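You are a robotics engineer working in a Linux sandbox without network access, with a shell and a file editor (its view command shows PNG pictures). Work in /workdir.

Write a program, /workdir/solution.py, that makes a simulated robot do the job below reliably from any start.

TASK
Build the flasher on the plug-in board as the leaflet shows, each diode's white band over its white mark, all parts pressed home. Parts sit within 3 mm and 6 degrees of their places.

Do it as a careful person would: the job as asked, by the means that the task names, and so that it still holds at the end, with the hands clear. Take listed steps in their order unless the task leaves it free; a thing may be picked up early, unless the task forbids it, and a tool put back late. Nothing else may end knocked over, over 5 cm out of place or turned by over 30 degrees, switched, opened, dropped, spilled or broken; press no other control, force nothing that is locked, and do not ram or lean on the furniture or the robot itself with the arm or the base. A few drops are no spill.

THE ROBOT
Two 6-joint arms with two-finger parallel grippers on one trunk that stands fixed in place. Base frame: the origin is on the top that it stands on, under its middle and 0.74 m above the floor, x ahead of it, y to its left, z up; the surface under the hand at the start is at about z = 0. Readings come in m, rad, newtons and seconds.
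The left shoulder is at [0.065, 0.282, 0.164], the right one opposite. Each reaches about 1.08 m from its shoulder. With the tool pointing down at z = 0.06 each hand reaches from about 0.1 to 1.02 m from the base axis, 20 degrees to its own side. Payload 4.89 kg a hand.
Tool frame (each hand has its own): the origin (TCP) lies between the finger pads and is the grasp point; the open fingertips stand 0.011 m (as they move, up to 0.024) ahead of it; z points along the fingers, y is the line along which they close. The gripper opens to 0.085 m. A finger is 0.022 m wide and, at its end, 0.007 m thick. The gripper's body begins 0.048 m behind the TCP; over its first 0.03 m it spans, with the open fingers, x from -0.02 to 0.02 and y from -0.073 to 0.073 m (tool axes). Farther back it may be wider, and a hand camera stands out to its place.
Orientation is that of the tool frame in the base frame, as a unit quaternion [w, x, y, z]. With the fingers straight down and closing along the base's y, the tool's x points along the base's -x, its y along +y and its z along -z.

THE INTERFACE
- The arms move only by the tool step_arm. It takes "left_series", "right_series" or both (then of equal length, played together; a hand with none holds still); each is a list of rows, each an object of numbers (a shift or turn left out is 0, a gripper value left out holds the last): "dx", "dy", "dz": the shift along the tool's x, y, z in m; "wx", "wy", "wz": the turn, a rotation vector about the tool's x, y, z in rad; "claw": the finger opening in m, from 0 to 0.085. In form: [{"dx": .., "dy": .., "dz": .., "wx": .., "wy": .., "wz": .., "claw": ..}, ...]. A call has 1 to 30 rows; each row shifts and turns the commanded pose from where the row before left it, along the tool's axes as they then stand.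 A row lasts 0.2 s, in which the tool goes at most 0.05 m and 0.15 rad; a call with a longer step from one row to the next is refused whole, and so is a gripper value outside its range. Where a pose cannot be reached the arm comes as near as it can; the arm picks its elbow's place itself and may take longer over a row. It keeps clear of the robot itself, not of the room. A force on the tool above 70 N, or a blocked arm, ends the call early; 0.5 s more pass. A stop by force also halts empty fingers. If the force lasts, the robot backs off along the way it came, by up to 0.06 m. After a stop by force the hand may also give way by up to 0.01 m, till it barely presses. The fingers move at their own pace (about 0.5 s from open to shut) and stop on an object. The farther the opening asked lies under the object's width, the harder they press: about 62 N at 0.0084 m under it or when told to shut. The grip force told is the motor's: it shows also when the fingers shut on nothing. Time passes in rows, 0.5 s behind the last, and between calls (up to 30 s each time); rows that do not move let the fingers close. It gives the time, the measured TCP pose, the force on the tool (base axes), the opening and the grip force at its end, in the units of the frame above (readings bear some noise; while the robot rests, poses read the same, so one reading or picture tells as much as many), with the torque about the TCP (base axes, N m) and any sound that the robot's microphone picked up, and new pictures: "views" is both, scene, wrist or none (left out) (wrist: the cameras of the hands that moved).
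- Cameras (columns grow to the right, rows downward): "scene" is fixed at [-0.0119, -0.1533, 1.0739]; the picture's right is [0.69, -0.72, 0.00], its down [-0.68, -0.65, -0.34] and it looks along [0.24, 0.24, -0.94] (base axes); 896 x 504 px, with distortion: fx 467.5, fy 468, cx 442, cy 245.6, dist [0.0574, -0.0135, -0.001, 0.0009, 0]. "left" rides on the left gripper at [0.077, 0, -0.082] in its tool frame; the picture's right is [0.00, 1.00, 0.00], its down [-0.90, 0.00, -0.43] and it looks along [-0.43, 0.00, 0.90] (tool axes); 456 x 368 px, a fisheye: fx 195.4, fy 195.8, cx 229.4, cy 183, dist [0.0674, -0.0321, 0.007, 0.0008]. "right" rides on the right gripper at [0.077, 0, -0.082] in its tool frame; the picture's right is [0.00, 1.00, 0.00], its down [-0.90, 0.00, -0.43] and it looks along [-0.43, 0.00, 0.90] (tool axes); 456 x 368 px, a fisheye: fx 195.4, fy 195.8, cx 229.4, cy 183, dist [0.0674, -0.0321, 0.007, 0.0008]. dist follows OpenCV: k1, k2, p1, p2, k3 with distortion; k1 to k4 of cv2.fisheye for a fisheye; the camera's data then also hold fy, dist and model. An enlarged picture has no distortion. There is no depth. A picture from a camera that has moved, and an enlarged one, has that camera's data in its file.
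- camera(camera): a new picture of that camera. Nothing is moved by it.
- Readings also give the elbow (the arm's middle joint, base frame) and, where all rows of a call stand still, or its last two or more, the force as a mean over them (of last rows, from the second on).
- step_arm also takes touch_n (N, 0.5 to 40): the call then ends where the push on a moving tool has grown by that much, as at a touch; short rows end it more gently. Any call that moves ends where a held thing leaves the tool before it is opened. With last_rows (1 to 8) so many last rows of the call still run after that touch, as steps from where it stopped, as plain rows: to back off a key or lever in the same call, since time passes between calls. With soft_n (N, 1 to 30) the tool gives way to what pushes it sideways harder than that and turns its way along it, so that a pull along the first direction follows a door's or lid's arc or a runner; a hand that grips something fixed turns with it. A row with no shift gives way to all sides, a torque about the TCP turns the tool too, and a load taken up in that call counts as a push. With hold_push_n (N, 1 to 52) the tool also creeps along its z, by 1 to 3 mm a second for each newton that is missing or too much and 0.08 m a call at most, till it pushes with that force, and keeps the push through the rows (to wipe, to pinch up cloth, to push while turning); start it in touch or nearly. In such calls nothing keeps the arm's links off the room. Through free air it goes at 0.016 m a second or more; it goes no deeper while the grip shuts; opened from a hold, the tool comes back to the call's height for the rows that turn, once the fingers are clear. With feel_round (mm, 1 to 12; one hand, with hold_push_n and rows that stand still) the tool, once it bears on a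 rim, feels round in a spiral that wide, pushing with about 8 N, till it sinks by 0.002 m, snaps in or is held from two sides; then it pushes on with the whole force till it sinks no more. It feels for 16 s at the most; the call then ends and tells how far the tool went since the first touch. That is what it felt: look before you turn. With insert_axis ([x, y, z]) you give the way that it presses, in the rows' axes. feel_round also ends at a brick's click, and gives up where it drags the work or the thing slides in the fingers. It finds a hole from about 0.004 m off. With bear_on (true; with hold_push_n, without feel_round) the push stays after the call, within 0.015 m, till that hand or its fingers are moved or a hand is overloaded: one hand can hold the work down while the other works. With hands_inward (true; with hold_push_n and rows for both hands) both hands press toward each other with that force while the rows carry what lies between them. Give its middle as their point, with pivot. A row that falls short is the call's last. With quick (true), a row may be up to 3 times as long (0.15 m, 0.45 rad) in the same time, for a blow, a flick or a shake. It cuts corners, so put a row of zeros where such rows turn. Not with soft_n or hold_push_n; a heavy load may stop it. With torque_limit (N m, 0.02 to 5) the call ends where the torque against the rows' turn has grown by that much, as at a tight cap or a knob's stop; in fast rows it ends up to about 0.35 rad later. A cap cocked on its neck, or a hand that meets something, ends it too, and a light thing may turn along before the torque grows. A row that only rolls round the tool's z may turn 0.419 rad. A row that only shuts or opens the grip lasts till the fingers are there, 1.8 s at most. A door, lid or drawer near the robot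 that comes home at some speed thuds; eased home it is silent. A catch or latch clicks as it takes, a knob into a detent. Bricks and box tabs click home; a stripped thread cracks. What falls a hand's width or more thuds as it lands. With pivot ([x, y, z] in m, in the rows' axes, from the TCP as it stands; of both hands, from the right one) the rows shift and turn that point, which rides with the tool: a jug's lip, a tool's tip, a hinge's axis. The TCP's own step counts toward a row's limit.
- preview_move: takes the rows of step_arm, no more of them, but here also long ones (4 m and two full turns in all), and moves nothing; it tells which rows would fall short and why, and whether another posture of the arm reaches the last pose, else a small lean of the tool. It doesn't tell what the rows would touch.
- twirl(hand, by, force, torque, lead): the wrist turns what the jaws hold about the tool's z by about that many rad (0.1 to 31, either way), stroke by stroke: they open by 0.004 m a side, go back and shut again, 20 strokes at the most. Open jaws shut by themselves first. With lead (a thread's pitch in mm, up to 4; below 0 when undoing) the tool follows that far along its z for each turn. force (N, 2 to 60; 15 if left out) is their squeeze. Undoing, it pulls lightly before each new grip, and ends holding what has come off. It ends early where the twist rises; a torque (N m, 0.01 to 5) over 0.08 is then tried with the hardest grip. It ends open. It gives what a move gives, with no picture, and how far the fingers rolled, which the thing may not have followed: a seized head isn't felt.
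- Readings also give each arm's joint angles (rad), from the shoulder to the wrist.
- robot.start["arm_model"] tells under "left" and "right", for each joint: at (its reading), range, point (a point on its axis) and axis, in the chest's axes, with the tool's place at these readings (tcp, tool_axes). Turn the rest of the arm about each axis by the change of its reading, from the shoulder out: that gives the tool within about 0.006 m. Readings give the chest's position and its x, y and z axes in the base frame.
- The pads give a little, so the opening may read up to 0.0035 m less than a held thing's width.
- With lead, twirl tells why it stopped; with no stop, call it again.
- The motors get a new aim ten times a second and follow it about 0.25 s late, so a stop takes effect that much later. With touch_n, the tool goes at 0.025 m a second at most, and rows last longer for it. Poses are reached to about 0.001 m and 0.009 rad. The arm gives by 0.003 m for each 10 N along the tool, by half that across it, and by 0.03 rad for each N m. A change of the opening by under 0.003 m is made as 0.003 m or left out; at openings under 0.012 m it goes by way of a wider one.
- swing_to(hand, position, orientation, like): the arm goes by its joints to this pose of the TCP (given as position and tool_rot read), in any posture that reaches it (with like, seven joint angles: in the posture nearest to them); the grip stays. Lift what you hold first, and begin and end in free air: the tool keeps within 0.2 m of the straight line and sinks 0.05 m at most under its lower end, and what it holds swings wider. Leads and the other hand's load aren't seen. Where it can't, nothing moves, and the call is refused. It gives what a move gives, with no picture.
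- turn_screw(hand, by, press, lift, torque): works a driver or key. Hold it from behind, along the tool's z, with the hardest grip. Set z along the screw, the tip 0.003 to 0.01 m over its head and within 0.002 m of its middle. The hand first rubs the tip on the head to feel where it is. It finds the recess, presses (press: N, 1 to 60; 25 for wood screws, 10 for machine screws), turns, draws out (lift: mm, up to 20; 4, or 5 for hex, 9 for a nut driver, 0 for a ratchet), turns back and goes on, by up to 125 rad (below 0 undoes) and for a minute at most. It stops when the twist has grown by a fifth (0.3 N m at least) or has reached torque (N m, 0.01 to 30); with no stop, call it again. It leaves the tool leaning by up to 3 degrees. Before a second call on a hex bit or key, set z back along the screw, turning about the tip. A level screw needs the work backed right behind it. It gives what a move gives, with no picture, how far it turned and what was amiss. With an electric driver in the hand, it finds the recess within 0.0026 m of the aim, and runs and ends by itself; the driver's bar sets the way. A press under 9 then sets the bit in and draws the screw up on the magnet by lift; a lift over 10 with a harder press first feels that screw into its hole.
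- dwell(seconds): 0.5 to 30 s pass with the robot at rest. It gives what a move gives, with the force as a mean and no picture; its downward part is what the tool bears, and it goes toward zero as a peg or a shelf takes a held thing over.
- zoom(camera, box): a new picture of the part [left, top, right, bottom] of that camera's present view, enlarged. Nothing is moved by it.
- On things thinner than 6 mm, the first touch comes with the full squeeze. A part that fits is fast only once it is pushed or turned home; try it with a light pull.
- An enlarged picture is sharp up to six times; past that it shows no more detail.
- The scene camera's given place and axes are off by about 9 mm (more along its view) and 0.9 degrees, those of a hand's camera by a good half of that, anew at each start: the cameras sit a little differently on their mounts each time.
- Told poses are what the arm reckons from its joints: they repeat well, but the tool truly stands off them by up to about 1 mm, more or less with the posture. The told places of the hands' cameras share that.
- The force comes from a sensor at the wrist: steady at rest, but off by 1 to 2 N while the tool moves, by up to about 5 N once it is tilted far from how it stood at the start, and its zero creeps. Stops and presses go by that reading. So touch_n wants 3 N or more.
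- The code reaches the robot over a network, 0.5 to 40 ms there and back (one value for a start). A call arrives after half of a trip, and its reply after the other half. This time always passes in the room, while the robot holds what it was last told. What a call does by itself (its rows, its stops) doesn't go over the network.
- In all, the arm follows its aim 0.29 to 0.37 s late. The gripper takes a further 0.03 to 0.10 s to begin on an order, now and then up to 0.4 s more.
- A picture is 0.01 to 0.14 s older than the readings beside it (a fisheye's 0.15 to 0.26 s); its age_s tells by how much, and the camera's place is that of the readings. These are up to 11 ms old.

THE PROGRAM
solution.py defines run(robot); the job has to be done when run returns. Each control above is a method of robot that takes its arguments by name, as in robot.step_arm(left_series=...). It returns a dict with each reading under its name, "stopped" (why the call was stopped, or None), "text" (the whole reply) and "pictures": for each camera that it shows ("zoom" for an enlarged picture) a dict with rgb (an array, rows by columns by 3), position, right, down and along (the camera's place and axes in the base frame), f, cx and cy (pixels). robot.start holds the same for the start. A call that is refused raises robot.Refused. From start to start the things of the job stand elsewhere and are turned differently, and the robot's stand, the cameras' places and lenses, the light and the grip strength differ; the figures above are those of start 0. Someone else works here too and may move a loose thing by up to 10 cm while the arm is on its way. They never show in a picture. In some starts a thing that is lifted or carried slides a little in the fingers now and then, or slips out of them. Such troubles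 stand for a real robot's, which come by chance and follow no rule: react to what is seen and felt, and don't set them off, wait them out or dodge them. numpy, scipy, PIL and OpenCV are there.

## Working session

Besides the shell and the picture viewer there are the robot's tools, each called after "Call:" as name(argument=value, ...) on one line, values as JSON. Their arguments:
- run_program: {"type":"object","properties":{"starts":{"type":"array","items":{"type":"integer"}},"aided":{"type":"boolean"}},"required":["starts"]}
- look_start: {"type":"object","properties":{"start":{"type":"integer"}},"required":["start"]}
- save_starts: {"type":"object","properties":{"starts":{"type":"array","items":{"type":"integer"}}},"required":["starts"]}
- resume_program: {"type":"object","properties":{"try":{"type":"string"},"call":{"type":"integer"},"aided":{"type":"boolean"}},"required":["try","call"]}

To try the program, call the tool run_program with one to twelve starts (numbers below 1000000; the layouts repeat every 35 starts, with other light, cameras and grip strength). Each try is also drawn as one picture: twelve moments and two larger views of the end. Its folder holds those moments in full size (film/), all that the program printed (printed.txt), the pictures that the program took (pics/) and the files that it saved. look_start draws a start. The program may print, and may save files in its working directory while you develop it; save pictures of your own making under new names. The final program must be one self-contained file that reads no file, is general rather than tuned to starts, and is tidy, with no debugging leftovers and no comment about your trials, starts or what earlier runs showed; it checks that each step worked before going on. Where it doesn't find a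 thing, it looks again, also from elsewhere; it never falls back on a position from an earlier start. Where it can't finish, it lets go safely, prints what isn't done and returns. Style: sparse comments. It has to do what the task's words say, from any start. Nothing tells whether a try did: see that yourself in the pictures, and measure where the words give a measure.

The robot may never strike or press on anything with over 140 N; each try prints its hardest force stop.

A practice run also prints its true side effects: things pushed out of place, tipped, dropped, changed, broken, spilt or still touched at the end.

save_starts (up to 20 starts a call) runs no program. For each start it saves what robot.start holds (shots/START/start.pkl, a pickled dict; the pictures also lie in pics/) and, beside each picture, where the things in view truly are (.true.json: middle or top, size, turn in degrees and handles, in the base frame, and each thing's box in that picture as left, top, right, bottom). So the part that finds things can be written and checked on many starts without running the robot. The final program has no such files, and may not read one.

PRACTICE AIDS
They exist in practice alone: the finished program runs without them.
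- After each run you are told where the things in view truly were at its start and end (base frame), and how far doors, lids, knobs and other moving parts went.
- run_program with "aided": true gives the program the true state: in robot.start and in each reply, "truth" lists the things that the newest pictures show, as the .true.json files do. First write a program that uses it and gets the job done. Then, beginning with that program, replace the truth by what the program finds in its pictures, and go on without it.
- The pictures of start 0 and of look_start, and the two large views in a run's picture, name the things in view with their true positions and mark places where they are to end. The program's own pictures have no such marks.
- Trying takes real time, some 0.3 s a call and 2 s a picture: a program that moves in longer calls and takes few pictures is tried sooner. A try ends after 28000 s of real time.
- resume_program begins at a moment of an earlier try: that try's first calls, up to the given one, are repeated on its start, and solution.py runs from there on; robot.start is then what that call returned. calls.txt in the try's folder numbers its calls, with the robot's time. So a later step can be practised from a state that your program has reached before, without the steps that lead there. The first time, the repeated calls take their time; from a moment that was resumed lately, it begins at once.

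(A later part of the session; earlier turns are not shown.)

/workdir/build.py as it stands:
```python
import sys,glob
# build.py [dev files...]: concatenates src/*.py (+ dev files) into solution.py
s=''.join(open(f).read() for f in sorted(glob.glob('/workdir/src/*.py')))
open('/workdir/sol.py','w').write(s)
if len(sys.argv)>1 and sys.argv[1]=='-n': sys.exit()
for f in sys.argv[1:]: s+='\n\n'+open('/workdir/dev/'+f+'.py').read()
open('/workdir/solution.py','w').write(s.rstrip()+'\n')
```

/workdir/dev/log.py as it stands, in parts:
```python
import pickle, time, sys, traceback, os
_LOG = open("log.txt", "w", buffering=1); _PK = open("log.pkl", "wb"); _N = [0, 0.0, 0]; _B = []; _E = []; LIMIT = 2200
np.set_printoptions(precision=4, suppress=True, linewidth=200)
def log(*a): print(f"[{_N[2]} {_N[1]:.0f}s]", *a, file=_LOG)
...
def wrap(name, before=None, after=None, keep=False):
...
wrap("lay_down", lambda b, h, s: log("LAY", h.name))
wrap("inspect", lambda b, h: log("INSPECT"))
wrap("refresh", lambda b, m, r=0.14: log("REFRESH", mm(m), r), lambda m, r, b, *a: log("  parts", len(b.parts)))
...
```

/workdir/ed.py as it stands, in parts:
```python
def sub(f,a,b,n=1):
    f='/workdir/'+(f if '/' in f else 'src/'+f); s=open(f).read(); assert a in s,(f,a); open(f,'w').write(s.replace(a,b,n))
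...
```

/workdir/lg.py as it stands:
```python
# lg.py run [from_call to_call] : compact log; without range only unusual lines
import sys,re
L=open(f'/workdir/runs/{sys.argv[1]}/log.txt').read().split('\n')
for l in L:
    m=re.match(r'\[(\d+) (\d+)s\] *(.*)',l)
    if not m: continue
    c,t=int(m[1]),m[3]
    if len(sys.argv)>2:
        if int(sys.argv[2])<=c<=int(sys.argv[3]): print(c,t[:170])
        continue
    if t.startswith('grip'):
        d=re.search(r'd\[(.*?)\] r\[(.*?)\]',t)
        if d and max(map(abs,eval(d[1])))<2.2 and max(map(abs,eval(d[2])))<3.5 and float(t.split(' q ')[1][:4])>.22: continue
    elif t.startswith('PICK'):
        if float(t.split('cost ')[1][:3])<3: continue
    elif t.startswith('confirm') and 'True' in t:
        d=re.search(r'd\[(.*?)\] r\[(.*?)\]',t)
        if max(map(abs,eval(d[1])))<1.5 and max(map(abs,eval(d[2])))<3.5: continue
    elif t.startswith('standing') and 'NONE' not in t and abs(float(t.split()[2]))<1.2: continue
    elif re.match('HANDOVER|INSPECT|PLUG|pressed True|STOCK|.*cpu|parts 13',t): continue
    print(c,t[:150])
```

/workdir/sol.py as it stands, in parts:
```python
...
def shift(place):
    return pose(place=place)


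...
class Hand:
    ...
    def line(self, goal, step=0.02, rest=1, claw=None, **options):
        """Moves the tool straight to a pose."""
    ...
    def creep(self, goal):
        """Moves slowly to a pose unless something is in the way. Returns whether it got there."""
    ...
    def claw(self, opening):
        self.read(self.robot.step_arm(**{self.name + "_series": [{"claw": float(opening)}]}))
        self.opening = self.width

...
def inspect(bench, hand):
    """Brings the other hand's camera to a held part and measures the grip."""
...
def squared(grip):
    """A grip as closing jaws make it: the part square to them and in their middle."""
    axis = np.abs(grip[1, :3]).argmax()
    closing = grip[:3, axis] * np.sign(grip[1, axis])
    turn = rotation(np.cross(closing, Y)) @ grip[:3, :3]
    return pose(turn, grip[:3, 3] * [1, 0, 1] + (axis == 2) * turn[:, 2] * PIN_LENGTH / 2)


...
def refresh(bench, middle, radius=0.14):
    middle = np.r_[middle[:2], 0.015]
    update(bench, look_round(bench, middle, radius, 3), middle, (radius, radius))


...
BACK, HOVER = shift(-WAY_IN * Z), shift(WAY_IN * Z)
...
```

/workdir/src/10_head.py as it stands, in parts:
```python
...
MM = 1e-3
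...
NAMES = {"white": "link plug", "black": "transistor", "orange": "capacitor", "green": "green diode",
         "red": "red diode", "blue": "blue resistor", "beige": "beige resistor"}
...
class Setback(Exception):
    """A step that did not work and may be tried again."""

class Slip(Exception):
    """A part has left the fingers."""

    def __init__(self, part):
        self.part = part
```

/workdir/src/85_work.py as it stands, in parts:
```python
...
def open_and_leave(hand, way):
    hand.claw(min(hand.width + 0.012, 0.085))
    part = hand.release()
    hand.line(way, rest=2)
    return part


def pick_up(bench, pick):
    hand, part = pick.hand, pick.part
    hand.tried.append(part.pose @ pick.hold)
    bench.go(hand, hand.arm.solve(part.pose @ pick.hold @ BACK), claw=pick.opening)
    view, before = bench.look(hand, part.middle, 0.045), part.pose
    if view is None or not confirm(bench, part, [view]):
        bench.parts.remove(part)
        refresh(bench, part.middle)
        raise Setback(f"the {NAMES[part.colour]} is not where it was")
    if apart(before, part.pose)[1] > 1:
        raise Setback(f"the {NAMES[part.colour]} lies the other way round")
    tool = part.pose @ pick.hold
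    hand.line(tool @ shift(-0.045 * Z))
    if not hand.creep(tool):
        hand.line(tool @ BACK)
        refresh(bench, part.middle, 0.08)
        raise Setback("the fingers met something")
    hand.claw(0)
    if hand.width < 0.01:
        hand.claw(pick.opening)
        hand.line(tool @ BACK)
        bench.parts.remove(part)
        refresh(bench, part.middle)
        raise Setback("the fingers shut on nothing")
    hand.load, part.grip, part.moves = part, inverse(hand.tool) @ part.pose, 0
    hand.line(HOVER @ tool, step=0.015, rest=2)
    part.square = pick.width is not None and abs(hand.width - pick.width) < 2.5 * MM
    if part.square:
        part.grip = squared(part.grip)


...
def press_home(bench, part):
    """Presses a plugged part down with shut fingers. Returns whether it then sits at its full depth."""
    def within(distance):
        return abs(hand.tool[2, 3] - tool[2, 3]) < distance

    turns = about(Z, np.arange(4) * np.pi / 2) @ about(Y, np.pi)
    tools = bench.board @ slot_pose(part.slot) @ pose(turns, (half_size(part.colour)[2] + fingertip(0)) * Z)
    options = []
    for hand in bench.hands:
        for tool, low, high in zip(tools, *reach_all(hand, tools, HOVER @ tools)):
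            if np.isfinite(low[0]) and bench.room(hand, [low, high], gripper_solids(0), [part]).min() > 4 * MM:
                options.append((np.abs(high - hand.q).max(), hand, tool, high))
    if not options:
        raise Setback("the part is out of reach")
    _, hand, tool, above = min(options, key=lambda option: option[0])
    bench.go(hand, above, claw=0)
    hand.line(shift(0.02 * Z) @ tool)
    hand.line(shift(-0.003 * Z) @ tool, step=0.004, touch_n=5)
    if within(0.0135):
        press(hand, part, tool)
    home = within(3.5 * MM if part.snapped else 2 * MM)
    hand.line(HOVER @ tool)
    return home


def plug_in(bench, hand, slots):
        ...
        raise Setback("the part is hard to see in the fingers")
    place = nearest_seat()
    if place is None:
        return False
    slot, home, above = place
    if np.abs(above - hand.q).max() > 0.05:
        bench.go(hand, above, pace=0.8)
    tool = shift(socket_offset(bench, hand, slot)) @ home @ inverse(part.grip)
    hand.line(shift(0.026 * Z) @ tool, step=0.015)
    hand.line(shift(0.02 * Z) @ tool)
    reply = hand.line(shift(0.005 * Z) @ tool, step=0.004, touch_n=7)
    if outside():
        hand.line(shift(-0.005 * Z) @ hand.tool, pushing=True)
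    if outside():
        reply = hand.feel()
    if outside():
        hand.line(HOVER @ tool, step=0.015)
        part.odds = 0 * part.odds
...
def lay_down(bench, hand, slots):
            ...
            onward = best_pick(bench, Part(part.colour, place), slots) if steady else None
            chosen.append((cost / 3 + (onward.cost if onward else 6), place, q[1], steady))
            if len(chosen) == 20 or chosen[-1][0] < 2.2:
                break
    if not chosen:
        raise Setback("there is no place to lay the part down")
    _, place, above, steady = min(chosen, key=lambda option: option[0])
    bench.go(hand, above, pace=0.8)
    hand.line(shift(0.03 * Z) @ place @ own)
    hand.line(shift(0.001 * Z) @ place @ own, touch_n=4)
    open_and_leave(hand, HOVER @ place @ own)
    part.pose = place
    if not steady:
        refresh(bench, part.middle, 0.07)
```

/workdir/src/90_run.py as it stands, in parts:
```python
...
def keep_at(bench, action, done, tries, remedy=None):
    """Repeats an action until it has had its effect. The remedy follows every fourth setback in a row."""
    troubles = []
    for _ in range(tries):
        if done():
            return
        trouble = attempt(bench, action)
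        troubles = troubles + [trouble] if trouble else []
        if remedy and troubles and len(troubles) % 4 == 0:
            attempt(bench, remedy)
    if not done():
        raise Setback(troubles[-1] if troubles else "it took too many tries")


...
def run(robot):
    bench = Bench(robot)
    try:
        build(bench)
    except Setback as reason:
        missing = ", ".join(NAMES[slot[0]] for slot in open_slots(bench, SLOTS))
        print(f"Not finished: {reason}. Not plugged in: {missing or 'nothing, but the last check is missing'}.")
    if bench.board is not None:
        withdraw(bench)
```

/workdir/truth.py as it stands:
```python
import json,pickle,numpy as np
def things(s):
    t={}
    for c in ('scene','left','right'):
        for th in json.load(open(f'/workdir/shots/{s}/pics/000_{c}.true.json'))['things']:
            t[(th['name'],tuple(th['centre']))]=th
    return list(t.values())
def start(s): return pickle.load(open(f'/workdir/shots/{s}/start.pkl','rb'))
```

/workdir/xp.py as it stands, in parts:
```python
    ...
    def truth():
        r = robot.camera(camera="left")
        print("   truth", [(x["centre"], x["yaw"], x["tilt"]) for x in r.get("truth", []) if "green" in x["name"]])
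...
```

```bash
cd /workdir; python3 lg.py 027_start86 | head -70; python3 - <<'E'
import truth
for t in truth.things(16):
    print(t.get('name'), t.get('centre') or t.get('middle') or t, t.get('yaw'), t.get('tilt'))
E
```

```text
158 step_arm {'right_series': 5, 'hold_push_n': 12, 'feel_round': 4, 'insert_axis': 3} stopped in row 5 (right hand): it sank and bears again, or is held 
165 PICK white left x cost 4.7 tilt 45 open 52 [232.9, 463.8, 9.0] up [ 0. -1. -0.] lead 16
197 PICK white right rough cost 5.1 tilt 0 open 66 [400.9, -74.1, 9.0] up [-0. -1. -0.] lead 17
203 LAY right
208 REFRESH [404.7, -159.6, 28.8] 0.07
214 confirm white False views [130, 129, 131] d[0.0, 0.0, 0.0] r[0.0, 0.0, 0.0] lead 37 [404.7, -159.6, 28.8]
280 PICK green left y cost 4.6 tilt 0 open 32 [272.6, 2.2, 34.3] up [ 0. -0.  1.] lead 5
288 step_arm {'left_series': 6} stopped in row 5 (left hand): the held thing left the tool; the commanded pose is now the measured one []
288 fetch raised Slip [272.4, 2.6, 94.2]
288 REFRESH [272.4, 2.6, 94.2] 0.16
295 PICK green right y cost 4.7 tilt 0 open 32 [272.6, 2.2, 34.3] up [ 0. -0.  1.] lead 7
303 step_arm {'right_series': 7} stopped in row 6 (right hand): the held thing left the tool; the commanded pose is now the measured one []
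303 fetch raised Slip [273.3, 2.0, 94.6]
303 REFRESH [273.3, 2.0, 94.6] 0.16
309 PICK green right y cost 5.0 tilt 0 open 32 [272.7, 1.9, 34.3] up [ 0. -0.  1.] lead 7
316 step_arm {'right_series': 7} stopped in row 6 (right hand): the held thing left the tool; the commanded pose is now the measured one []
316 fetch raised Slip [272.0, 1.9, 94.1]
316 REFRESH [272.0, 1.9, 94.1] 0.16
322 PICK green left y cost 5.2 tilt 30 open 32 [272.4, 2.1, 34.4] up [-0.  0.  1.] lead 5
328 step_arm {'left_series': 6} stopped in row 5 (left hand): the held thing left the tool; the commanded pose is now the measured one []
328 fetch raised Slip [272.7, 1.3, 94.7]
328 REFRESH [272.7, 1.3, 94.7] 0.16
334 PICK green right y cost 5.5 tilt 30 open 32 [272.4, 2.4, 34.3] up [ 0. -0.  1.] lead 5
343 step_arm {'right_series': 6} stopped in row 4 (right hand): the force on the tool passed its limit at 85 N (the readings are from after the stop); the
343 LAY right
344 step_arm {'right_series': 13} stopped in row 4 (right hand): the held thing left the tool; the commanded pose is now the measured one []
344 carry_on raised Slip [282.5, -60.1, 78.6]
344 REFRESH [282.5, -60.1, 78.6] 0.16
350 PICK green left y cost 5.5 tilt 30 open 32 [272.7, 2.3, 34.3] up [-0.  0.  1.] lead 5
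353 confirm green True views [172] d[-3.3, 0.2, 0.1] r[0.0, -0.0, 0.2] lead 10 
357 step_arm {'left_series': 6} stopped in row 4 (left hand): the force on the tool passed its limit at 77 N (the readings are from after the stop); the c
357 LAY left
360 step_arm {'left_series': 16} stopped in row 3 (left hand): the force on the tool passed its limit at 74 N (the readings are from after the stop); the 
360 carry_on raised Setback the left arm was stopped
360 LAY left
361 step_arm {'left_series': 14} stopped in row 3 (left hand): the held thing left the tool; the commanded pose is now the measured one []
361 carry_on raised Slip [274.8, -0.9, 116.8]
361 REFRESH [274.8, -0.9, 116.8] 0.16
368 PICK green right y cost 5.8 tilt 30 open 32 [272.5, 2.3, 36.7] up [-0.   -0.01  1.  ] lead 6
372 confirm green True views [176] d[-0.4, 0.1, -2.3] r[0.5, -0.1, -0.4] lead 6 
376 step_arm {'right_series': 6} stopped in row 5 (right hand): the held thing left the tool; the commanded pose is now the measured one []
376 fetch raised Slip [274.5, 1.8, 95.7]
376 REFRESH [274.5, 1.8, 95.7] 0.16
382 PICK green left x cost 5.9 tilt 44 open 47 [272.8, 2.4, 37.5] up [ 0.01 -0.01  1.  ] lead 6
389 step_arm {'left_series': 6} stopped in row 4 (left hand): the force on the tool passed its limit at 80 N (the readings are from after the stop); the c
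389 LAY left
390 step_arm {'left_series': 24} stopped in row 4 (left hand): the held thing left the tool; the commanded pose is now the measured one []
390 carry_on raised Slip [277.7, -1.1, 131.8]
390 REFRESH [277.7, -1.1, 131.8] 0.16
396 PICK green right y cost 6.1 tilt 30 open 32 [272.4, 2.1, 37.4] up [-0.    0.01  1.  ] lead 6
403 step_arm {'right_series': 7} stopped in row 5 (right hand): the force on the tool passed its limit at 115 N (the readings are from after the stop); th
403 LAY right
404 step_arm {'right_series': 10} stopped in row 4 (right hand): the held thing left the tool; the commanded pose is now the measured one []
404 carry_on raised Slip [314.3, -65.0, 74.1]
404 REFRESH [314.3, -65.0, 74.1] 0.16
410 PICK green right y cost 6.2 tilt 30 open 32 [272.3, 2.1, 37.8] up [0. 0. 1.] lead 6
412 step_arm {'right_series': 14} None ['right hand out of reach, approached as far as the arm can: row 5 (row 5: the arm would meet the other arm; short 
416 confirm green True views [188] d[-1.8, -0.0, -0.0] r[-0.2, 0.8, 1.0] lead 11 
420 step_arm {'right_series': 7} stopped in row 6 (right hand): the held thing left the tool; the commanded pose is now the measured one []
420 fetch raised Slip [273.7, 2.0, 98.1]
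420 REFRESH [273.7, 2.0, 98.1] 0.16
426 PICK green left rough cost 6.4 tilt 0 open 54 [272.5, 1.8, 38.0] up [-0.01 -0.    1.  ] lead 7
432 step_arm {'left_series': 6} stopped in row 5 (left hand): the held thing left the tool; the commanded pose is now the measured one []
432 fetch raised Slip [272.8, 3.0, 99.0]
432 REFRESH [272.8, 3.0, 99.0] 0.16
438 PICK green left rough cost 6.6 tilt 0 open 50 [272.4, 2.4, 38.0] up [0.02 0.01 1.  ] lead 7
444 step_arm {'left_series': 6} stopped in row 5 (left hand): the held thing left the tool; the commanded pose is now the measured one []
444 fetch raised Slip [273.7, 2.4, 98.4]
444 REFRESH [273.7, 2.4, 98.4] 0.16
450 PICK green right rough cost 6.9 tilt 0 open 48 [272.6, 2.5, 37.8] up [ 0.01 -0.02  1.  ] lead 7
white link plug [0.234, 0.471, 0.009] -8.0 90
beige resistor [0.5, 0.308, 0.009] 46.0 90
red diode [0.107, 0.224, 0.009] 23.0 90
orange capacitor [0.351, 0.454, 0.009] -28.0 90
blue resistor [0.521, 0.455, 0.009] 56.0 90
white link plug [0.426, 0.25, 0.009] 106.0 90
black transistor [0.309, 0.524, 0.015] 120.0 90
orange capacitor [0.143, 0.079, 0.009] 162.0 90
blue resistor [0.186, -0.03, 0.009] 21.0 90
green diode [0.273, 0.002, 0.028] 47.0 0
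white link plug [0.407, -0.078, 0.009] -124.0 90
beige resistor [0.485, 0.075, 0.009] 63.0 90
black transistor [0.492, -0.07, 0.015] 65.0 90
flasher leaflet [0.634, 0.024, 0.133] -88.0 0
parts holder [0.33, -0.16, 0.01] -90.0 0
parts holder [0.33, 0.34, 0.01] -90.0 0
```

```bash
cd /workdir; cp -r src v/src_027; python3 - <<'E'
from ed import *
sub('10_head.py','''class Slip(Exception):''','''class Failure(Exception):
    """The job cannot be finished."""


class Slip(Exception):''')
sub('85_work.py','''def pick_up(bench, pick):''','''def come_down(bench, hand, goal, place):
    """Lowers the tool from where it hovers. If something is in the way, it goes back and looks at the place."""
    start = hand.tool
    if not hand.creep(goal):
        hand.line(start)
        refresh(bench, place, 0.08)
        raise Setback("the fingers met something")


def lift(hand, tool):
    """Lifts what was gripped with the tool at this pose, unless it sticks. Returns whether it came."""
    return not hand.line(HOVER @ tool, step=0.015, rest=2, touch_n=15)["stopped"]


def ease_out(hand, tool, opening):
    """Works a part that sticks loose with slow, light pulls, each with a new grip."""
    for _ in range(40):
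        hand.claw(opening)
        hand.creep(tool)
        hand.claw(0)
        hand.line(shift(0.012 * Z) @ tool, step=0.2 * MM, pushing=True)
        if lift(hand, tool):
            return
    raise Failure(f"the {NAMES[open_and_leave(hand, tool @ BACK).colour]} is stuck")


def pick_up(bench, pick):''')
sub('85_work.py','''    hand.line(tool @ shift(-0.045 * Z))
    if not hand.creep(tool):
        hand.line(tool @ BACK)
        refresh(bench, part.middle, 0.08)
        raise Setback("the fingers met something")
''','''    hand.line(tool @ shift(-0.045 * Z))
    come_down(bench, hand, tool, part.middle)
''')
sub('85_work.py','''    hand.line(HOVER @ tool, step=0.015, rest=2)
    part.square = pick.width is not None and abs(hand.width - pick.width) < 2.5 * MM
    if part.square:
        part.grip = squared(part.grip)
''','''    stuck = not lift(hand, tool)
    if stuck:
        ease_out(hand, tool, pick.opening)
    part.square = pick.width is not None and abs(hand.width - pick.width) < 2.5 * MM
    if part.square:
        part.grip = squared(part.grip)
    if stuck:
        inspect(bench, hand)
''')
sub('85_work.py','''    hand.line(shift(0.02 * Z) @ tool)
    hand.line(shift(-0.003 * Z) @ tool, step=0.004, touch_n=5)''','''    come_down(bench, hand, shift(0.02 * Z) @ tool, part.middle)
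    hand.line(shift(-0.003 * Z) @ tool, step=0.004, touch_n=5)''')
sub('85_work.py','''    hand.line(shift(0.026 * Z) @ tool, step=0.015)
''','''    come_down(bench, hand, shift(0.026 * Z) @ tool, home[:3, 3])
''')
sub('85_work.py','''    hand.line(shift(0.03 * Z) @ place @ own)
''','''    come_down(bench, hand, shift(0.02 * Z) @ place @ own, place[:3, 3])
''')
sub('90_run.py','''        raise Setback(troubles[-1] if troubles else "it took too many tries")''','''        raise Failure(troubles[-1] if troubles else "it took too many tries")''')
sub('90_run.py','''    except Setback as reason:
        missing''','''    except Failure as reason:
        missing''')
sub('dev/log.py','''wrap("inspect",''','''wrap("ease_out", lambda *a: (log("EASE OUT"), _E.append("stuck")), lambda m, r, *a: log("  free"))
wrap("inspect",''')
sub('dev/log.py','LIMIT = 2200','LIMIT = 2800')
E
python3 build.py log; python3 unused.py
```

```text
unused def run
attrs never read set()
blank runs [] short gaps []
```

```bash
cd /workdir; cat src/30_arm.py
```

```text
# ---------------------------------------------------------------- arms

GUARD = 0.024  # the robot refuses to bring its links closer than this to a hand


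class Arm:
    """Kinematics and shape of one arm, measured off the told arm model."""

    def __init__(self, start, hand):
        model, joints = start["arm_model"][hand], [0, 1, 3, 4, 5, 6]
        points = np.array(model["point"])[joints] + start["chest position"]
        axes = np.array(model["axis"])[joints]
        self.side = 1.0 if hand == "left" else -1.0
        self.limits = np.array(model["range"])[joints]
        self.base = points[0]
        self.upper, self.fore = (np.linalg.norm(np.cross(points[k + 1] - points[k], axes[1])) for k in (1, 2))
        self.offsets = (points[1:5] - points[0]) @ axes[1]
        self.wrist = np.linalg.norm(np.cross(points[5] - points[4], axes[5]))
        self.tool = abs((np.array(model["tcp"]) + start["chest position"] - points[4]) @ axes[5])
        self.allowed = np.c_[np.maximum(self.limits[:, 0] + 0.06, [-3, -3, 0.25, -3, 0.3, -4]),
                             np.minimum(self.limits[:, 1] - 0.06, [3, 3, 3, 5, 2.6, 4])]
        self.stand = join(column(*self.base[:2], 0.076, 0.025), column(*self.base[:2], 0.064, 0.235))
        self.foot = join(self.stand, balls(self.base - 0.1 * Z, self.base + 0.02 * Z, 0.062 + GUARD, 5))

    def skeleton(self, q):
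        q = np.asarray(q, float)[..., None]
        yaw, bend = -self.side * q[..., 0, :], q[..., 1, :] + q[..., 2, :]
        pitch = bend - q[..., 3, :]
        out, across = np.cos(yaw) * X + np.sin(yaw) * Y, np.cos(yaw) * Y - np.sin(yaw) * X
        elbow = self.base + self.upper * (np.sin(q[..., 1, :]) * out + np.cos(q[..., 1, :]) * Z)
        wrist = elbow + self.fore * (np.sin(bend) * out + np.cos(bend) * Z)
        link, under = np.cos(pitch) * out - np.sin(pitch) * Z, -np.sin(pitch) * out - np.cos(pitch) * Z
        z = np.sin(q[..., 4, :]) * under - self.side * np.cos(q[..., 4, :]) * across
        x = self.side * np.sin(q[..., 5, :]) * np.cross(z, link) - np.cos(q[..., 5, :]) * link
        place = wrist + self.offsets[3] * across + self.wrist * link + self.tool * z
        return pose(np.stack([x, np.cross(z, x), z], -1), place), across, elbow, wrist, link

    def forward(self, q):
        return self.skeleton(q)[0]

    def solve(self, T, strict=True):
        """Joint angles for tool poses; nan where there are none."""
        x, z = T[..., :3, 0], T[..., :3, 2]
        d = T[..., :3, 3] - self.tool * z - self.base
        with np.errstate(invalid="ignore"):
            radius = np.hypot(d[..., 0], d[..., 1])
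            yaw = np.arctan2(d[..., 1], d[..., 0]) - np.arcsin(self.offsets[3] / radius)
            cos, sin = np.cos(yaw), np.sin(yaw)
            q5 = np.arccos(np.clip(self.side * (z[..., 0] * sin - z[..., 1] * cos), -1, 1))
            pitch = np.arctan2(-z[..., 0] * cos - z[..., 1] * sin, -z[..., 2])
            link = np.stack([np.cos(pitch) * cos, np.cos(pitch) * sin, -np.sin(pitch)], -1)
            out = d[..., 0] * cos + d[..., 1] * sin - self.wrist * np.cos(pitch)
            up = d[..., 2] + self.wrist * np.sin(pitch)
            q3 = np.arccos((out ** 2 + up ** 2 - self.upper ** 2 - self.fore ** 2) / (2 * self.upper * self.fore))
            q2 = np.arctan2(out, up) - np.arctan2(self.fore * np.sin(q3), self.upper + self.fore * np.cos(q3))
            q6 = np.arctan2(self.side * (x * np.cross(z, link)).sum(-1), -(x * link).sum(-1))
            q = np.stack([-self.side * yaw, q2, q3, q2 + q3 - pitch, q5, q6], -1)
            middle = self.limits.mean(1)
            q = middle + (q - middle + np.pi) % (2 * np.pi) - np.pi
            good = np.isfinite(q).all(-1)
            if strict:
                good &= ((q > self.allowed[:, 0]) & (q < self.allowed[:, 1])).all(-1) & (radius > 0.17)
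        return np.where(good[..., None], q, np.nan)

    def solids(self, q, hand_solids, guard=GUARD):
        """The arm's inner links, its forearm, and its wrist with the hand."""
        T, across, elbow, wrist, link = self.skeleton(q)
        inward = -self.side * across
        inner = join(balls(self.base + 0.08 * inward, self.base + 0.158 * inward, 0.062 + guard, 3),
                     balls(self.base + 0.138 * inward, elbow + 0.138 * inward, 0.056 + guard, 8),
                     balls(elbow + 0.15 * inward, elbow + 0.01 * inward, 0.066 + guard, 4))
        fore = balls(elbow + 0.007 * inward, wrist + 0.007 * inward, 0.044 + guard, 9)
        outer = join(balls(wrist - 0.015 * inward, wrist + 0.134 * inward, 0.046 + guard / 2, 5),
                     balls(wrist + 0.134 * inward - 0.02 * link, wrist + 0.134 * inward + 0.05 * link, 0.046, 3),
                     placed(T, hand_solids))
        return inner, fore, outer

    def room(self, q, hand_solids, obstacles, enough=0.03):
        """Least gap of the arm to itself and to its obstacles: the things round it and the other arm."""
        q, (things, rival) = np.atleast_2d(q), obstacles
        inner, fore, outer = self.solids(q, hand_solids)
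        gap = np.min([clearance(join(*self.solids(q, hand_solids, 0)), things, enough),
                      clearance(join(inner, fore, outer), rival, enough), clearance(outer, self.foot, enough)], 0)
        for links, own, slack in ((inner, outer, 0), (fore, outer[:, 8:], GUARD)):
            local = np.einsum("nlok,nokj->nloj", links[:, :, None, :3] - own[:, None, :, :3],
                              own[..., 3:12].reshape(len(q), -1, 3, 3))
            gaps = np.linalg.norm(np.maximum(np.abs(local) - own[:, None, :, 12:15], 0), axis=-1)
            gap = np.minimum(gap, (gaps - links[:, :, None, 15] - own[:, None, :, 15]).min((1, 2)) + slack)
        return gap

    def steps(self, a, b, shift_step, turn_step):
        """Joint angles from a to b, so close together that the tool's steps keep within these bounds."""
        T = self.forward(np.linspace(a, b, 9))
        way, turn = apart(T[:-1], T[1:])
        count = max(8 * way.max() / shift_step, 8 * turn.max() / turn_step, np.abs(b - a).max() / turn_step)
        return np.linspace(a, b, int(count) + 2)[1:]

    def route(self, start, goal, hand_solids, obstacles, margin=0.012):
        """Corners of a free path in joint space, or None."""
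        ends = self.room(np.array([start, goal]), hand_solids, obstacles) - MM
        places = self.forward(np.array([start, goal]))[:, :3, 3]

        def free(a, b):
            q = self.steps(a, b, 0.015, 0.08)
            T = self.forward(q)
            if not np.isfinite(self.solve(T, strict=False)).all():
                return False
            wrist = T[:, :3, 3] - self.tool * T[:, :3, 2] - self.base
            away = np.linalg.norm(T[:, None, :3, 3] - places, axis=-1)
            need = np.minimum((ends + 0.25 * np.maximum(away - 0.02, 0)).min(1), margin)
            return (np.abs(self.solve(T, strict=False) - q).max() < 0.01 and np.hypot(*wrist[:, :2].T).min() > 0.155
                    and (self.room(q, hand_solids, obstacles, margin + MM) >= need).all())

        if free(start, goal):
            return [start, goal]
        trees = [[(start, None)], [(goal, None)]]
        for attempt in range(300):
            if attempt < 6:
                root = self.forward([start, goal][attempt % 2])
                aim = self.solve(shift(Z * 0.07 * (attempt // 2 + 1)) @ root)
            else:
                share = RNG.uniform(0, 1, 6)
                aim = start * share + goal * (1 - share) + RNG.normal(size=6) * min(0.25 + attempt / 150, 0.9)
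                aim = np.clip(aim - [0, 0.1, 0.2, 0.3, 0, 0], *self.allowed.T)
            if not np.isfinite(aim).all() or self.room(aim, hand_solids, obstacles)[0] < margin:
                continue
            linked = []
            for tree in trees:
                nearest = sorted(tree, key=lambda node: np.abs(node[0] - aim).sum())[:2]
                parent = next((node for node in nearest if free(node[0], aim)), None)
                if parent:
                    tree.append((aim, parent))
                    linked.append(tree[-1])
            if len(linked) == 2:
                path = []
                for node in (linked[0], linked[1][1]):
                    path.reverse()
                    while node:
                        path.append(node[0])
                        node = node[1]
                k = 0
                while k < len(path) - 2:
                    if free(path[k], path[k + 2]):
                        del path[k + 1]
                    else:
                        k += 1
                return path
        return None
```

Call:
run_program(starts=[51,86,53,58])

```text
start 51: the program ran to its end; ended at 1336 s after 777 calls; force stops 0; side effects: none; picture: runs/032_start51/film.png
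truly, at the start (base frame, m): white link plug middle [0.234, 0.471, 0.009], turned -8.0 degrees; beige resistor middle [0.5, 0.308, 0.009], turned 46.0 degrees; red diode middle [0.107, 0.224, 0.009], turned 23.0 degrees; orange capacitor middle [0.351, 0.454, 0.009], turned -28.0 degrees; blue resistor middle [0.521, 0.455, 0.009], turned 56.0 degrees; white link plug middle [0.426, 0.25, 0.009], turned 106.0 degrees; black transistor middle [0.309, 0.524, 0.015], turned 120.0 degrees; orange capacitor middle [0.143, 0.079, 0.009], turned 162.0 degrees; blue resistor middle [0.186, -0.03, 0.009], turned 21.0 degrees; green diode middle [0.273, 0.002, 0.028], turned 47.0 degrees; white link plug middle [0.407, -0.078, 0.009], turned -124.0 degrees; beige resistor middle [0.485, 0.075, 0.009], turned 63.0 degrees; black transistor middle [0.492, -0.07, 0.015], turned 65.0 degrees; flasher leaflet middle [0.634, 0.024, 0.133], turned -88.0 degrees; parts holder middle [0.33, -0.16, 0.01], turned -90.0 degrees; parts holder middle [0.33, 0.34, 0.01], turned -90.0 degrees
truly, at the end (base frame, m): white link plug middle [0.234, 0.042, 0.028], turned -90.0 degrees; beige resistor middle [0.398, 0.19, 0.028], turned 90.0 degrees; red diode middle [0.348, 0.19, 0.028], turned -90.0 degrees; orange capacitor middle [0.312, 0.028, 0.028], turned -90.0 degrees; blue resistor middle [0.398, 0.125, 0.028], turned 90.0 degrees; white link plug middle [0.284, 0.09, 0.028], turned 90.0 degrees; black transistor middle [0.268, -0.004, 0.028], turned -90.0 degrees; orange capacitor middle [0.312, 0.152, 0.028], turned 90.0 degrees; blue resistor middle [0.398, 0.055, 0.028], turned -90.0 degrees; green diode middle [0.348, -0.01, 0.028], turned -90.0 degrees; white link plug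 middle [0.234, 0.138, 0.028], turned 90.0 degrees; beige resistor middle [0.398, -0.01, 0.028], turned -90.0 degrees; black transistor middle [0.268, 0.196, 0.028], turned -90.0 degrees; horseshoe core middle [0.43, -0.595, 0.036], turned -86.0 degrees; red coil middle [0.332, -0.62, 0.024], turned -96.0 degrees; thumb nut middle [0.305, -0.53, 0.007], turned -90.0 degrees
truly, parts that move: teal kit box lid flap turns from 90 (shut) to 0 (open) degrees: 0 at the start, 0 to 0 on the way, 0 at the end
seated 13 cpu 46 wall 1238 robot 1336 {'feel': 1, 'stuck': 1, 'slip': 2}

start 86: the program ran to its end; ended at 1332 s after 766 calls; force stops 0; side effects: none; picture: runs/032_start86/film.png
truly, at the start (base frame, m): white link plug middle [0.234, 0.471, 0.009], turned -8.0 degrees; beige resistor middle [0.5, 0.308, 0.009], turned 46.0 degrees; red diode middle [0.107, 0.224, 0.009], turned 23.0 degrees; orange capacitor middle [0.351, 0.454, 0.009], turned -28.0 degrees; blue resistor middle [0.521, 0.455, 0.009], turned 56.0 degrees; white link plug middle [0.426, 0.25, 0.009], turned 106.0 degrees; black transistor middle [0.309, 0.524, 0.015], turned 120.0 degrees; orange capacitor middle [0.143, 0.079, 0.009], turned 162.0 degrees; blue resistor middle [0.186, -0.03, 0.009], turned 21.0 degrees; green diode middle [0.273, 0.002, 0.028], turned 47.0 degrees; white link plug middle [0.407, -0.078, 0.009], turned -124.0 degrees; beige resistor middle [0.485, 0.075, 0.009], turned 63.0 degrees; black transistor middle [0.492, -0.07, 0.015], turned 65.0 degrees; flasher leaflet middle [0.634, 0.024, 0.133], turned -88.0 degrees; parts holder middle [0.33, 0.34, 0.01], turned -90.0 degrees; parts holder middle [0.33, -0.16, 0.01], turned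 -90.0 degrees
truly, at the end (base frame, m): white link plug middle [0.234, 0.042, 0.028], turned 90.0 degrees; beige resistor middle [0.398, -0.01, 0.028], turned -90.0 degrees; red diode middle [0.348, 0.19, 0.028], turned -90.0 degrees; orange capacitor middle [0.312, 0.028, 0.028], turned 90.0 degrees; blue resistor middle [0.398, 0.055, 0.028], turned 90.0 degrees; white link plug middle [0.234, 0.138, 0.028], turned 90.0 degrees; black transistor middle [0.268, 0.196, 0.028], turned -90.0 degrees; orange capacitor middle [0.312, 0.152, 0.028], turned 90.0 degrees; blue resistor middle [0.398, 0.125, 0.028], turned 90.0 degrees; green diode middle [0.348, -0.01, 0.028], turned -90.0 degrees; white link plug middle [0.284, 0.09, 0.028], turned 90.0 degrees; beige resistor middle [0.398, 0.19, 0.028], turned -90.0 degrees; black transistor middle [0.268, -0.004, 0.028], turned -90.0 degrees; horseshoe core middle [0.43, -0.595, 0.036], turned -86.0 degrees; red coil middle [0.332, -0.62, 0.024], turned -96.0 degrees; thumb nut middle [0.305, -0.53, 0.007], turned -90.0 degrees
truly, parts that move: teal kit box lid flap turns from 90 (shut) to 0 (open) degrees: 0 at the start, 0 to 0 on the way, 0 at the end; teal kit box lid turns from 90 (shut) to 0 (open) degrees: 0 at the start, 0 to 0 on the way, 0 at the end
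seated 13 cpu 51 wall 1268 robot 1332 {'stuck': 1}

start 53: the program ran to its end; ended at 925 s after 595 calls; force stops 0; side effects: none; picture: runs/032_start53/film.png
truly, at the start (base frame, m): white link plug middle [0.189, 0.274, 0.009], turned -123.0 degrees; beige resistor middle [0.109, -0.068, 0.009], turned 105.0 degrees; red diode middle [0.338, 0.349, 0.009], turned -153.0 degrees; orange capacitor middle [0.411, 0.297, 0.009], turned 107.0 degrees; blue resistor middle [0.23, 0.331, 0.009], turned -4.0 degrees; white link plug middle [0.494, 0.148, 0.009], turned -129.0 degrees; black transistor middle [0.145, 0.179, 0.015], turned -77.0 degrees; orange capacitor middle [0.302, -0.225, 0.013], turned -13.0 degrees; blue resistor middle [0.08, -0.207, 0.009], turned 44.0 degrees; green diode middle [0.349, -0.423, 0.009], turned -28.0 degrees; white link plug middle [0.496, -0.112, 0.009], turned 62.0 degrees; beige resistor middle [0.509, -0.258, 0.009], turned 93.0 degrees; black transistor middle [0.347, -0.339, 0.026], turned -88.0 degrees; flasher leaflet middle [0.658, -0.091, 0.133], turned -88.0 degrees; parts holder middle [0.33, 0.19, 0.01], turned -90.0 degrees; parts holder middle [0.315, -0.309, 0.01], turned -88.0 degrees
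truly, at the end (base frame, m): white link plug middle [0.234, -0.012, 0.028], turned 90.0 degrees; beige resistor middle [0.398, 0.04, 0.028], turned -90.0 degrees; red diode middle [0.348, 0.04, 0.028], turned -90.0 degrees; orange capacitor middle [0.312, 0.002, 0.028], turned 90.0 degrees; blue resistor middle [0.398, -0.095, 0.028], turned -90.0 degrees; white link plug middle [0.234, -0.108, 0.028], turned 90.0 degrees; black transistor middle [0.268, 0.046, 0.028], turned -90.0 degrees; orange capacitor middle [0.312, -0.122, 0.028], turned 90.0 degrees; blue resistor middle [0.398, -0.025, 0.028], turned -90.0 degrees; green diode middle [0.348, -0.16, 0.028], turned -90.0 degrees; white link plug middle [0.284, -0.06, 0.028], turned -90.0 degrees; beige resistor middle [0.398, -0.16, 0.028], turned 90.0 degrees; black transistor middle [0.268, -0.154, 0.028], turned -90.0 degrees; horseshoe core middle [0.43, -0.745, 0.036], turned -86.0 degrees; thumb nut middle [0.305, -0.68, 0.007], turned -90.0 degrees
truly, parts that move: teal kit box lid flap turns from 90 (shut) to 0 (open) degrees: 0 at the start, 0 to 0 on the way, 0 at the end
seated 13 cpu 43 wall 811 robot 925 {'the part is hard to see in the fin': 1}

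start 58: the program ran to its end; ended at 1062 s after 639 calls; force stops 0; side effects: none; picture: runs/032_start58/film.png
truly, at the start (base frame, m): white link plug middle [0.372, 0.297, 0.009], turned -77.0 degrees; beige resistor middle [0.294, 0.104, 0.016], turned 0.0 degrees; red diode middle [0.105, -0.004, 0.009], turned 5.0 degrees; orange capacitor middle [0.33, 0.101, 0.009], turned 180.0 degrees; blue resistor middle [0.255, 0.331, 0.009], turned 35.0 degrees; white link plug middle [0.398, 0.107, 0.009], turned -90.0 degrees; black transistor middle [0.442, 0.073, 0.015], turned -173.0 degrees; orange capacitor middle [0.117, -0.193, 0.009], turned -82.0 degrees; blue resistor middle [0.051, -0.218, 0.009], turned -89.0 degrees; green diode middle [0.099, -0.103, 0.009], turned -146.0 degrees; white link plug middle [0.441, -0.182, 0.009], turned -74.0 degrees; beige resistor middle [0.355, -0.22, 0.009], turned -26.0 degrees; black transistor middle [0.303, -0.223, 0.016], turned -25.0 degrees; flasher leaflet middle [0.585, -0.062, 0.133], turned -91.0 degrees
truly, at the end (base frame, m): white link plug middle [0.184, -0.108, 0.028], turned 90.0 degrees; beige resistor middle [0.348, -0.16, 0.028], turned -90.0 degrees; red diode middle [0.298, 0.04, 0.028], turned -90.0 degrees; orange capacitor middle [0.262, -0.122, 0.028], turned -90.0 degrees; blue resistor middle [0.348, -0.025, 0.028], turned -90.0 degrees; white link plug middle [0.234, -0.06, 0.028], turned 90.0 degrees; black transistor middle [0.218, 0.046, 0.028], turned -90.0 degrees; orange capacitor middle [0.262, 0.002, 0.028], turned -90.0 degrees; blue resistor middle [0.348, -0.095, 0.028], turned 90.0 degrees; green diode middle [0.298, -0.16, 0.028],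 turned -90.0 degrees; white link plug middle [0.184, -0.012, 0.028], turned -90.0 degrees; beige resistor middle [0.348, 0.04, 0.028], turned 90.0 degrees; black transistor middle [0.218, -0.154, 0.028], turned -90.0 degrees; horseshoe core middle [0.38, -0.745, 0.036], turned -86.0 degrees
truly, parts that move: teal kit box lid flap turns from 90 (shut) to 0 (open) degrees: 0 at the start, 0 to 0 on the way, 0 at the end
seated 13 cpu 67 wall 963 robot 1062 {'short': 1, 'the blue resistor is not where it ': 1}
```

```bash
cd /workdir; cp sol.py v/sol_032.py; for s in 51 86 53 58; do echo == $s; python3 lg.py 032_start$s; done
```

```text
== 51
160 step_arm {'right_series': 5, 'hold_push_n': 12, 'feel_round': 4, 'insert_axis': 3} stopped in row 5 (right hand): it sank and bears again, or is held 
168 PICK white left x cost 4.3 tilt 45 open 52 [233.5, 463.9, 9.0] up [ 0. -1. -0.] lead 15
180 grip l view 121 q 0.52 lead 42 d[0.1, 0.6, 0.9] r[3.5, 0.1, -0.2] at [0.1, 0.1, 25.5] other d[-0.2, 0.4, 0.2]
202 PICK white right rough cost 5.1 tilt 0 open 66 [401.1, -74.6, 9.0] up [-0.  1.  0.] lead 16
209 LAY right
214 REFRESH [255.0, -160.4, 28.7] 0.07
230 grip r view 135 q 0.51 lead 43 d[0.6, -2.5, -2.9] r[-2.5, 0.0, -0.0] at [-2.8, -0.6, 18.5] other d[-0.5, 0.0, 0.1]
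285 standing black 1.9 [151, 152]
285 PICK green left y cost 4.6 tilt 0 open 32 [273.0, 1.9, 34.3] up [-0. -0.  1.] lead 5
292 EASE OUT
426 free
429 grip l view 155 q 0.29 lead 15 d[0.9, -0.1, 14.1] r[0.0, 10.5, -0.1] at [1.0, 0.1, 4.1] other d[-0.5, 0.4, 0.2]
429 LAY left
434 REFRESH [305.7, 340.2, 49.7] 0.07
529 grip r view 185 q 0.47 lead 22 d[0.2, 0.2, -4.8] r[-0.1, -1.2, -0.0] at [0.2, -0.2, 22.9] other d[0.6, 0.1, -0.4]
544 confirm green True views [189] d[-0.9, 0.1, -0.3] r[-0.0, -8.5, 0.1] lead 17 
549 step_arm {'left_series': 30} stopped in row 30 (left hand): the held thing left the tool; the commanded pose is now the measured one []
549 carry_on raised Slip [377.7, 86.1, 117.7]
549 REFRESH [377.7, 86.1, 117.7] 0.16
562 step_arm {'left_series': 7, 'touch_n': 15} stopped in row 3 (left hand): the held thing left the tool; the commanded pose is now the measured one []
562 fetch raised Slip [376.7, 84.4, 78.8]
562 REFRESH [376.7, 84.4, 78.8] 0.16
635 standing red 1.4 [215, 216]
769 standing beige 1.5 [255, 256]
769 REVIEW
775 standing blue 1.3 [259, 258, 257]
775 standing beige 1.4 [259, 258, 257]
775 standing blue 1.3 [259, 258, 257]
775 standing orange 1.6 [259, 258, 257]
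775 standing orange 1.3 [259, 258, 257]
775 standing red 1.3 [259, 258, 257]
775 standing black 1.2 [259, 257]
== 86
134 PICK white left x cost 4.8 tilt 45 open 52 [232.8, 463.5, 9.0] up [-0.  1. -0.] lead 15
156 grip r view 119 q 0.29 lead 30 d[2.3, 1.0, -0.0] r[-0.1, -0.4, -0.2] at [-1.8, 0.9, 17.8] other d[-0.1, -0.4, -0.2]
167 PICK white right rough cost 5.1 tilt 0 open 66 [400.9, -74.0, 9.0] up [ 0.  1. -0.] lead 15
173 LAY right
178 REFRESH [404.9, -159.9, 28.8] 0.07
217 PICK white left z cost 5.4 tilt 6 open 47 [433.7, 252.3, 8.8] up [0.   0.99 0.11] lead 19
219 confirm white True views [137] d[0.0, 0.2, -0.6] r[6.1, 0.4, -0.1] lead 53 
274 route 1.0 failed 1.7
274 route 1.0 failed 1.7
274 route 1.0 failed 1.7
274 route 1.0 failed 1.4
274 route 1.0 failed 1.4
274 route 1.0 failed 1.5
296 PICK green right y cost 4.6 tilt 0 open 32 [272.5, 2.2, 34.4] up [-0. -0.  1.] lead 4
302 EASE OUT
438 free
442 grip r view 161 q 0.28 lead 8 d[-2.4, 0.4, 12.0] r[-0.0, -3.4, -0.1] at [2.0, 0.4, 5.9] other d[0.0, 0.5, -0.5]
442 LAY right
447 REFRESH [304.9, -159.8, 48.9] 0.07
453 confirm green False views [164, 162, 163] d[0.0, 0.0, 0.0] r[0.0, 0.0, 0.0] lead 8 [304.9, -159.8, 48.9]
586 standing green 1.3 [203, 204]
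620 standing red 1.2 [213, 214]
758 REVIEW
764 standing orange 1.2 [255, 256, 257]
== 53
257 carry_on raised Setback the part is hard to see in the fingers
342 standing orange 1.2 [171, 172]
553 confirm beige True views [233] d[0.4, 0.2, -0.8] r[-6.2, -0.1, -1.1] lead 36 
564 grip r view 235 q 0.43 lead 30 d[0.8, -0.7, 1.6] r[6.6, -0.1, 0.2] at [2.0, 0.8, 15.6] other d[0.1, 1.0, -0.2]
587 REVIEW
== 58
134 confirm white True views [111] d[-0.7, -0.7, 0.1] r[-5.5, 0.4, 1.2] lead 45 
143 grip r view 113 q 0.38 lead 37 d[0.6, 1.1, 1.3] r[5.8, -0.0, -0.3] at [0.7, 0.6, 16.8] other d[0.4, -0.1, 0.2]
167 confirm white True views [121] d[0.0, 0.4, -0.3] r[8.1, -1.0, -1.0] lead 39 
175 grip l view 123 q 0.49 lead 32 d[-0.1, 0.9, 0.7] r[-3.9, -0.0, 0.4] at [0.4, 0.1, 14.5] other d[0.3, 0.0, 0.2]
215 grip r view 135 q 0.44 lead 52 d[-0.1, 0.3, -0.0] r[3.7, 0.1, 0.1] at [0.4, -0.1, 16.1] other d[-0.6, -0.0, -0.2]
253 grip r view 147 q 0.42 lead 30 d[1.3, 0.7, 0.2] r[-0.1, -3.8, 0.1] at [1.3, -1.8, 17.6] other d[0.8, 0.4, -0.6]
266 PICK black right x cost 5.4 tilt 0 open 40 [310.8, -224.3, 15.1] up [ 0. -1. -0.] lead 26
286 route -1.0 failed 1.7
286 route -1.0 failed 1.5
286 route -1.0 failed 1.7
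286 route -1.0 failed 1.8
286 route -1.0 failed 1.7
286 route -1.0 failed 1.6
344 PICK beige left rough cost 5.9 tilt 0 open 48 [299.6, 108.3, 21.1] up [-0.27  0.77  0.58] lead 16
351 LAY left
356 REFRESH [306.2, -308.6, 41.7] 0.07
356 route -1.0 failed 1.5
356 route -1.0 failed 1.4
356 route -1.0 failed 1.3
356 route -1.0 failed 1.2
358 route -1.0 failed 0.9
358 route -1.0 failed 1.5
358 route -1.0 failed 1.1
358 route -1.0 failed 0.7
358 route -1.0 failed 0.9
358 route -1.0 failed 1.4
358 route -1.0 failed 0.7
358 route -1.0 failed 0.8
359 step_arm {'left_series': 30} None ['left hand out of reach, approached as far as the arm can: row 25 (row 25: the arm would meet the other arm; short 
365 confirm beige False views [176, 174, 175] d[0.0, 0.0, 0.0] r[0.0, 0.0, 0.0] lead 18 [306.2, -308.6, 41.7]
367 confirm orange True views [177] d[2.6, 0.1, 0.5] r[-0.0, 2.2, -0.0] lead 20 
415 grip l view 191 q 0.39 lead 28 d[2.0, 0.2, -2.4] r[-0.0, -0.1, 0.1] at [-2.2, 0.2, 20.5] other d[-1.9, 0.6, 1.4]
468 confirm blue False views [207] d[0.0, 0.0, 0.0] r[0.0, 0.0, 0.0] lead 19 [51.6, -209.6, 9.0]
468 REFRESH [51.6, -209.6, 9.0] 0.14
475 fetch raised Setback the blue resistor is not where it was
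486 grip l view 213 q 0.47 lead 32 d[-0.2, 2.3, 0.4] r[-0.7, -0.1, 0.0] at [0.6, 0.2, 13.9] other d[-0.3, -1.2, -0.4]
580 PICK beige right rough cost 5.1 tilt 0 open 66 [362.6, -222.2, 9.1] up [-0.  1.  0.] lead 22
587 LAY right
592 REFRESH [356.2, -308.6, 29.6] 0.07
608 grip r view 247 q 0.43 lead 48 d[0.6, 0.9, 2.2] r[-0.2, -0.0, -0.1] at [2.0, -0.6, 15.6] other d[0.5, -0.7, -0.6]
631 standing beige 1.2 [253, 254]
631 REVIEW
```

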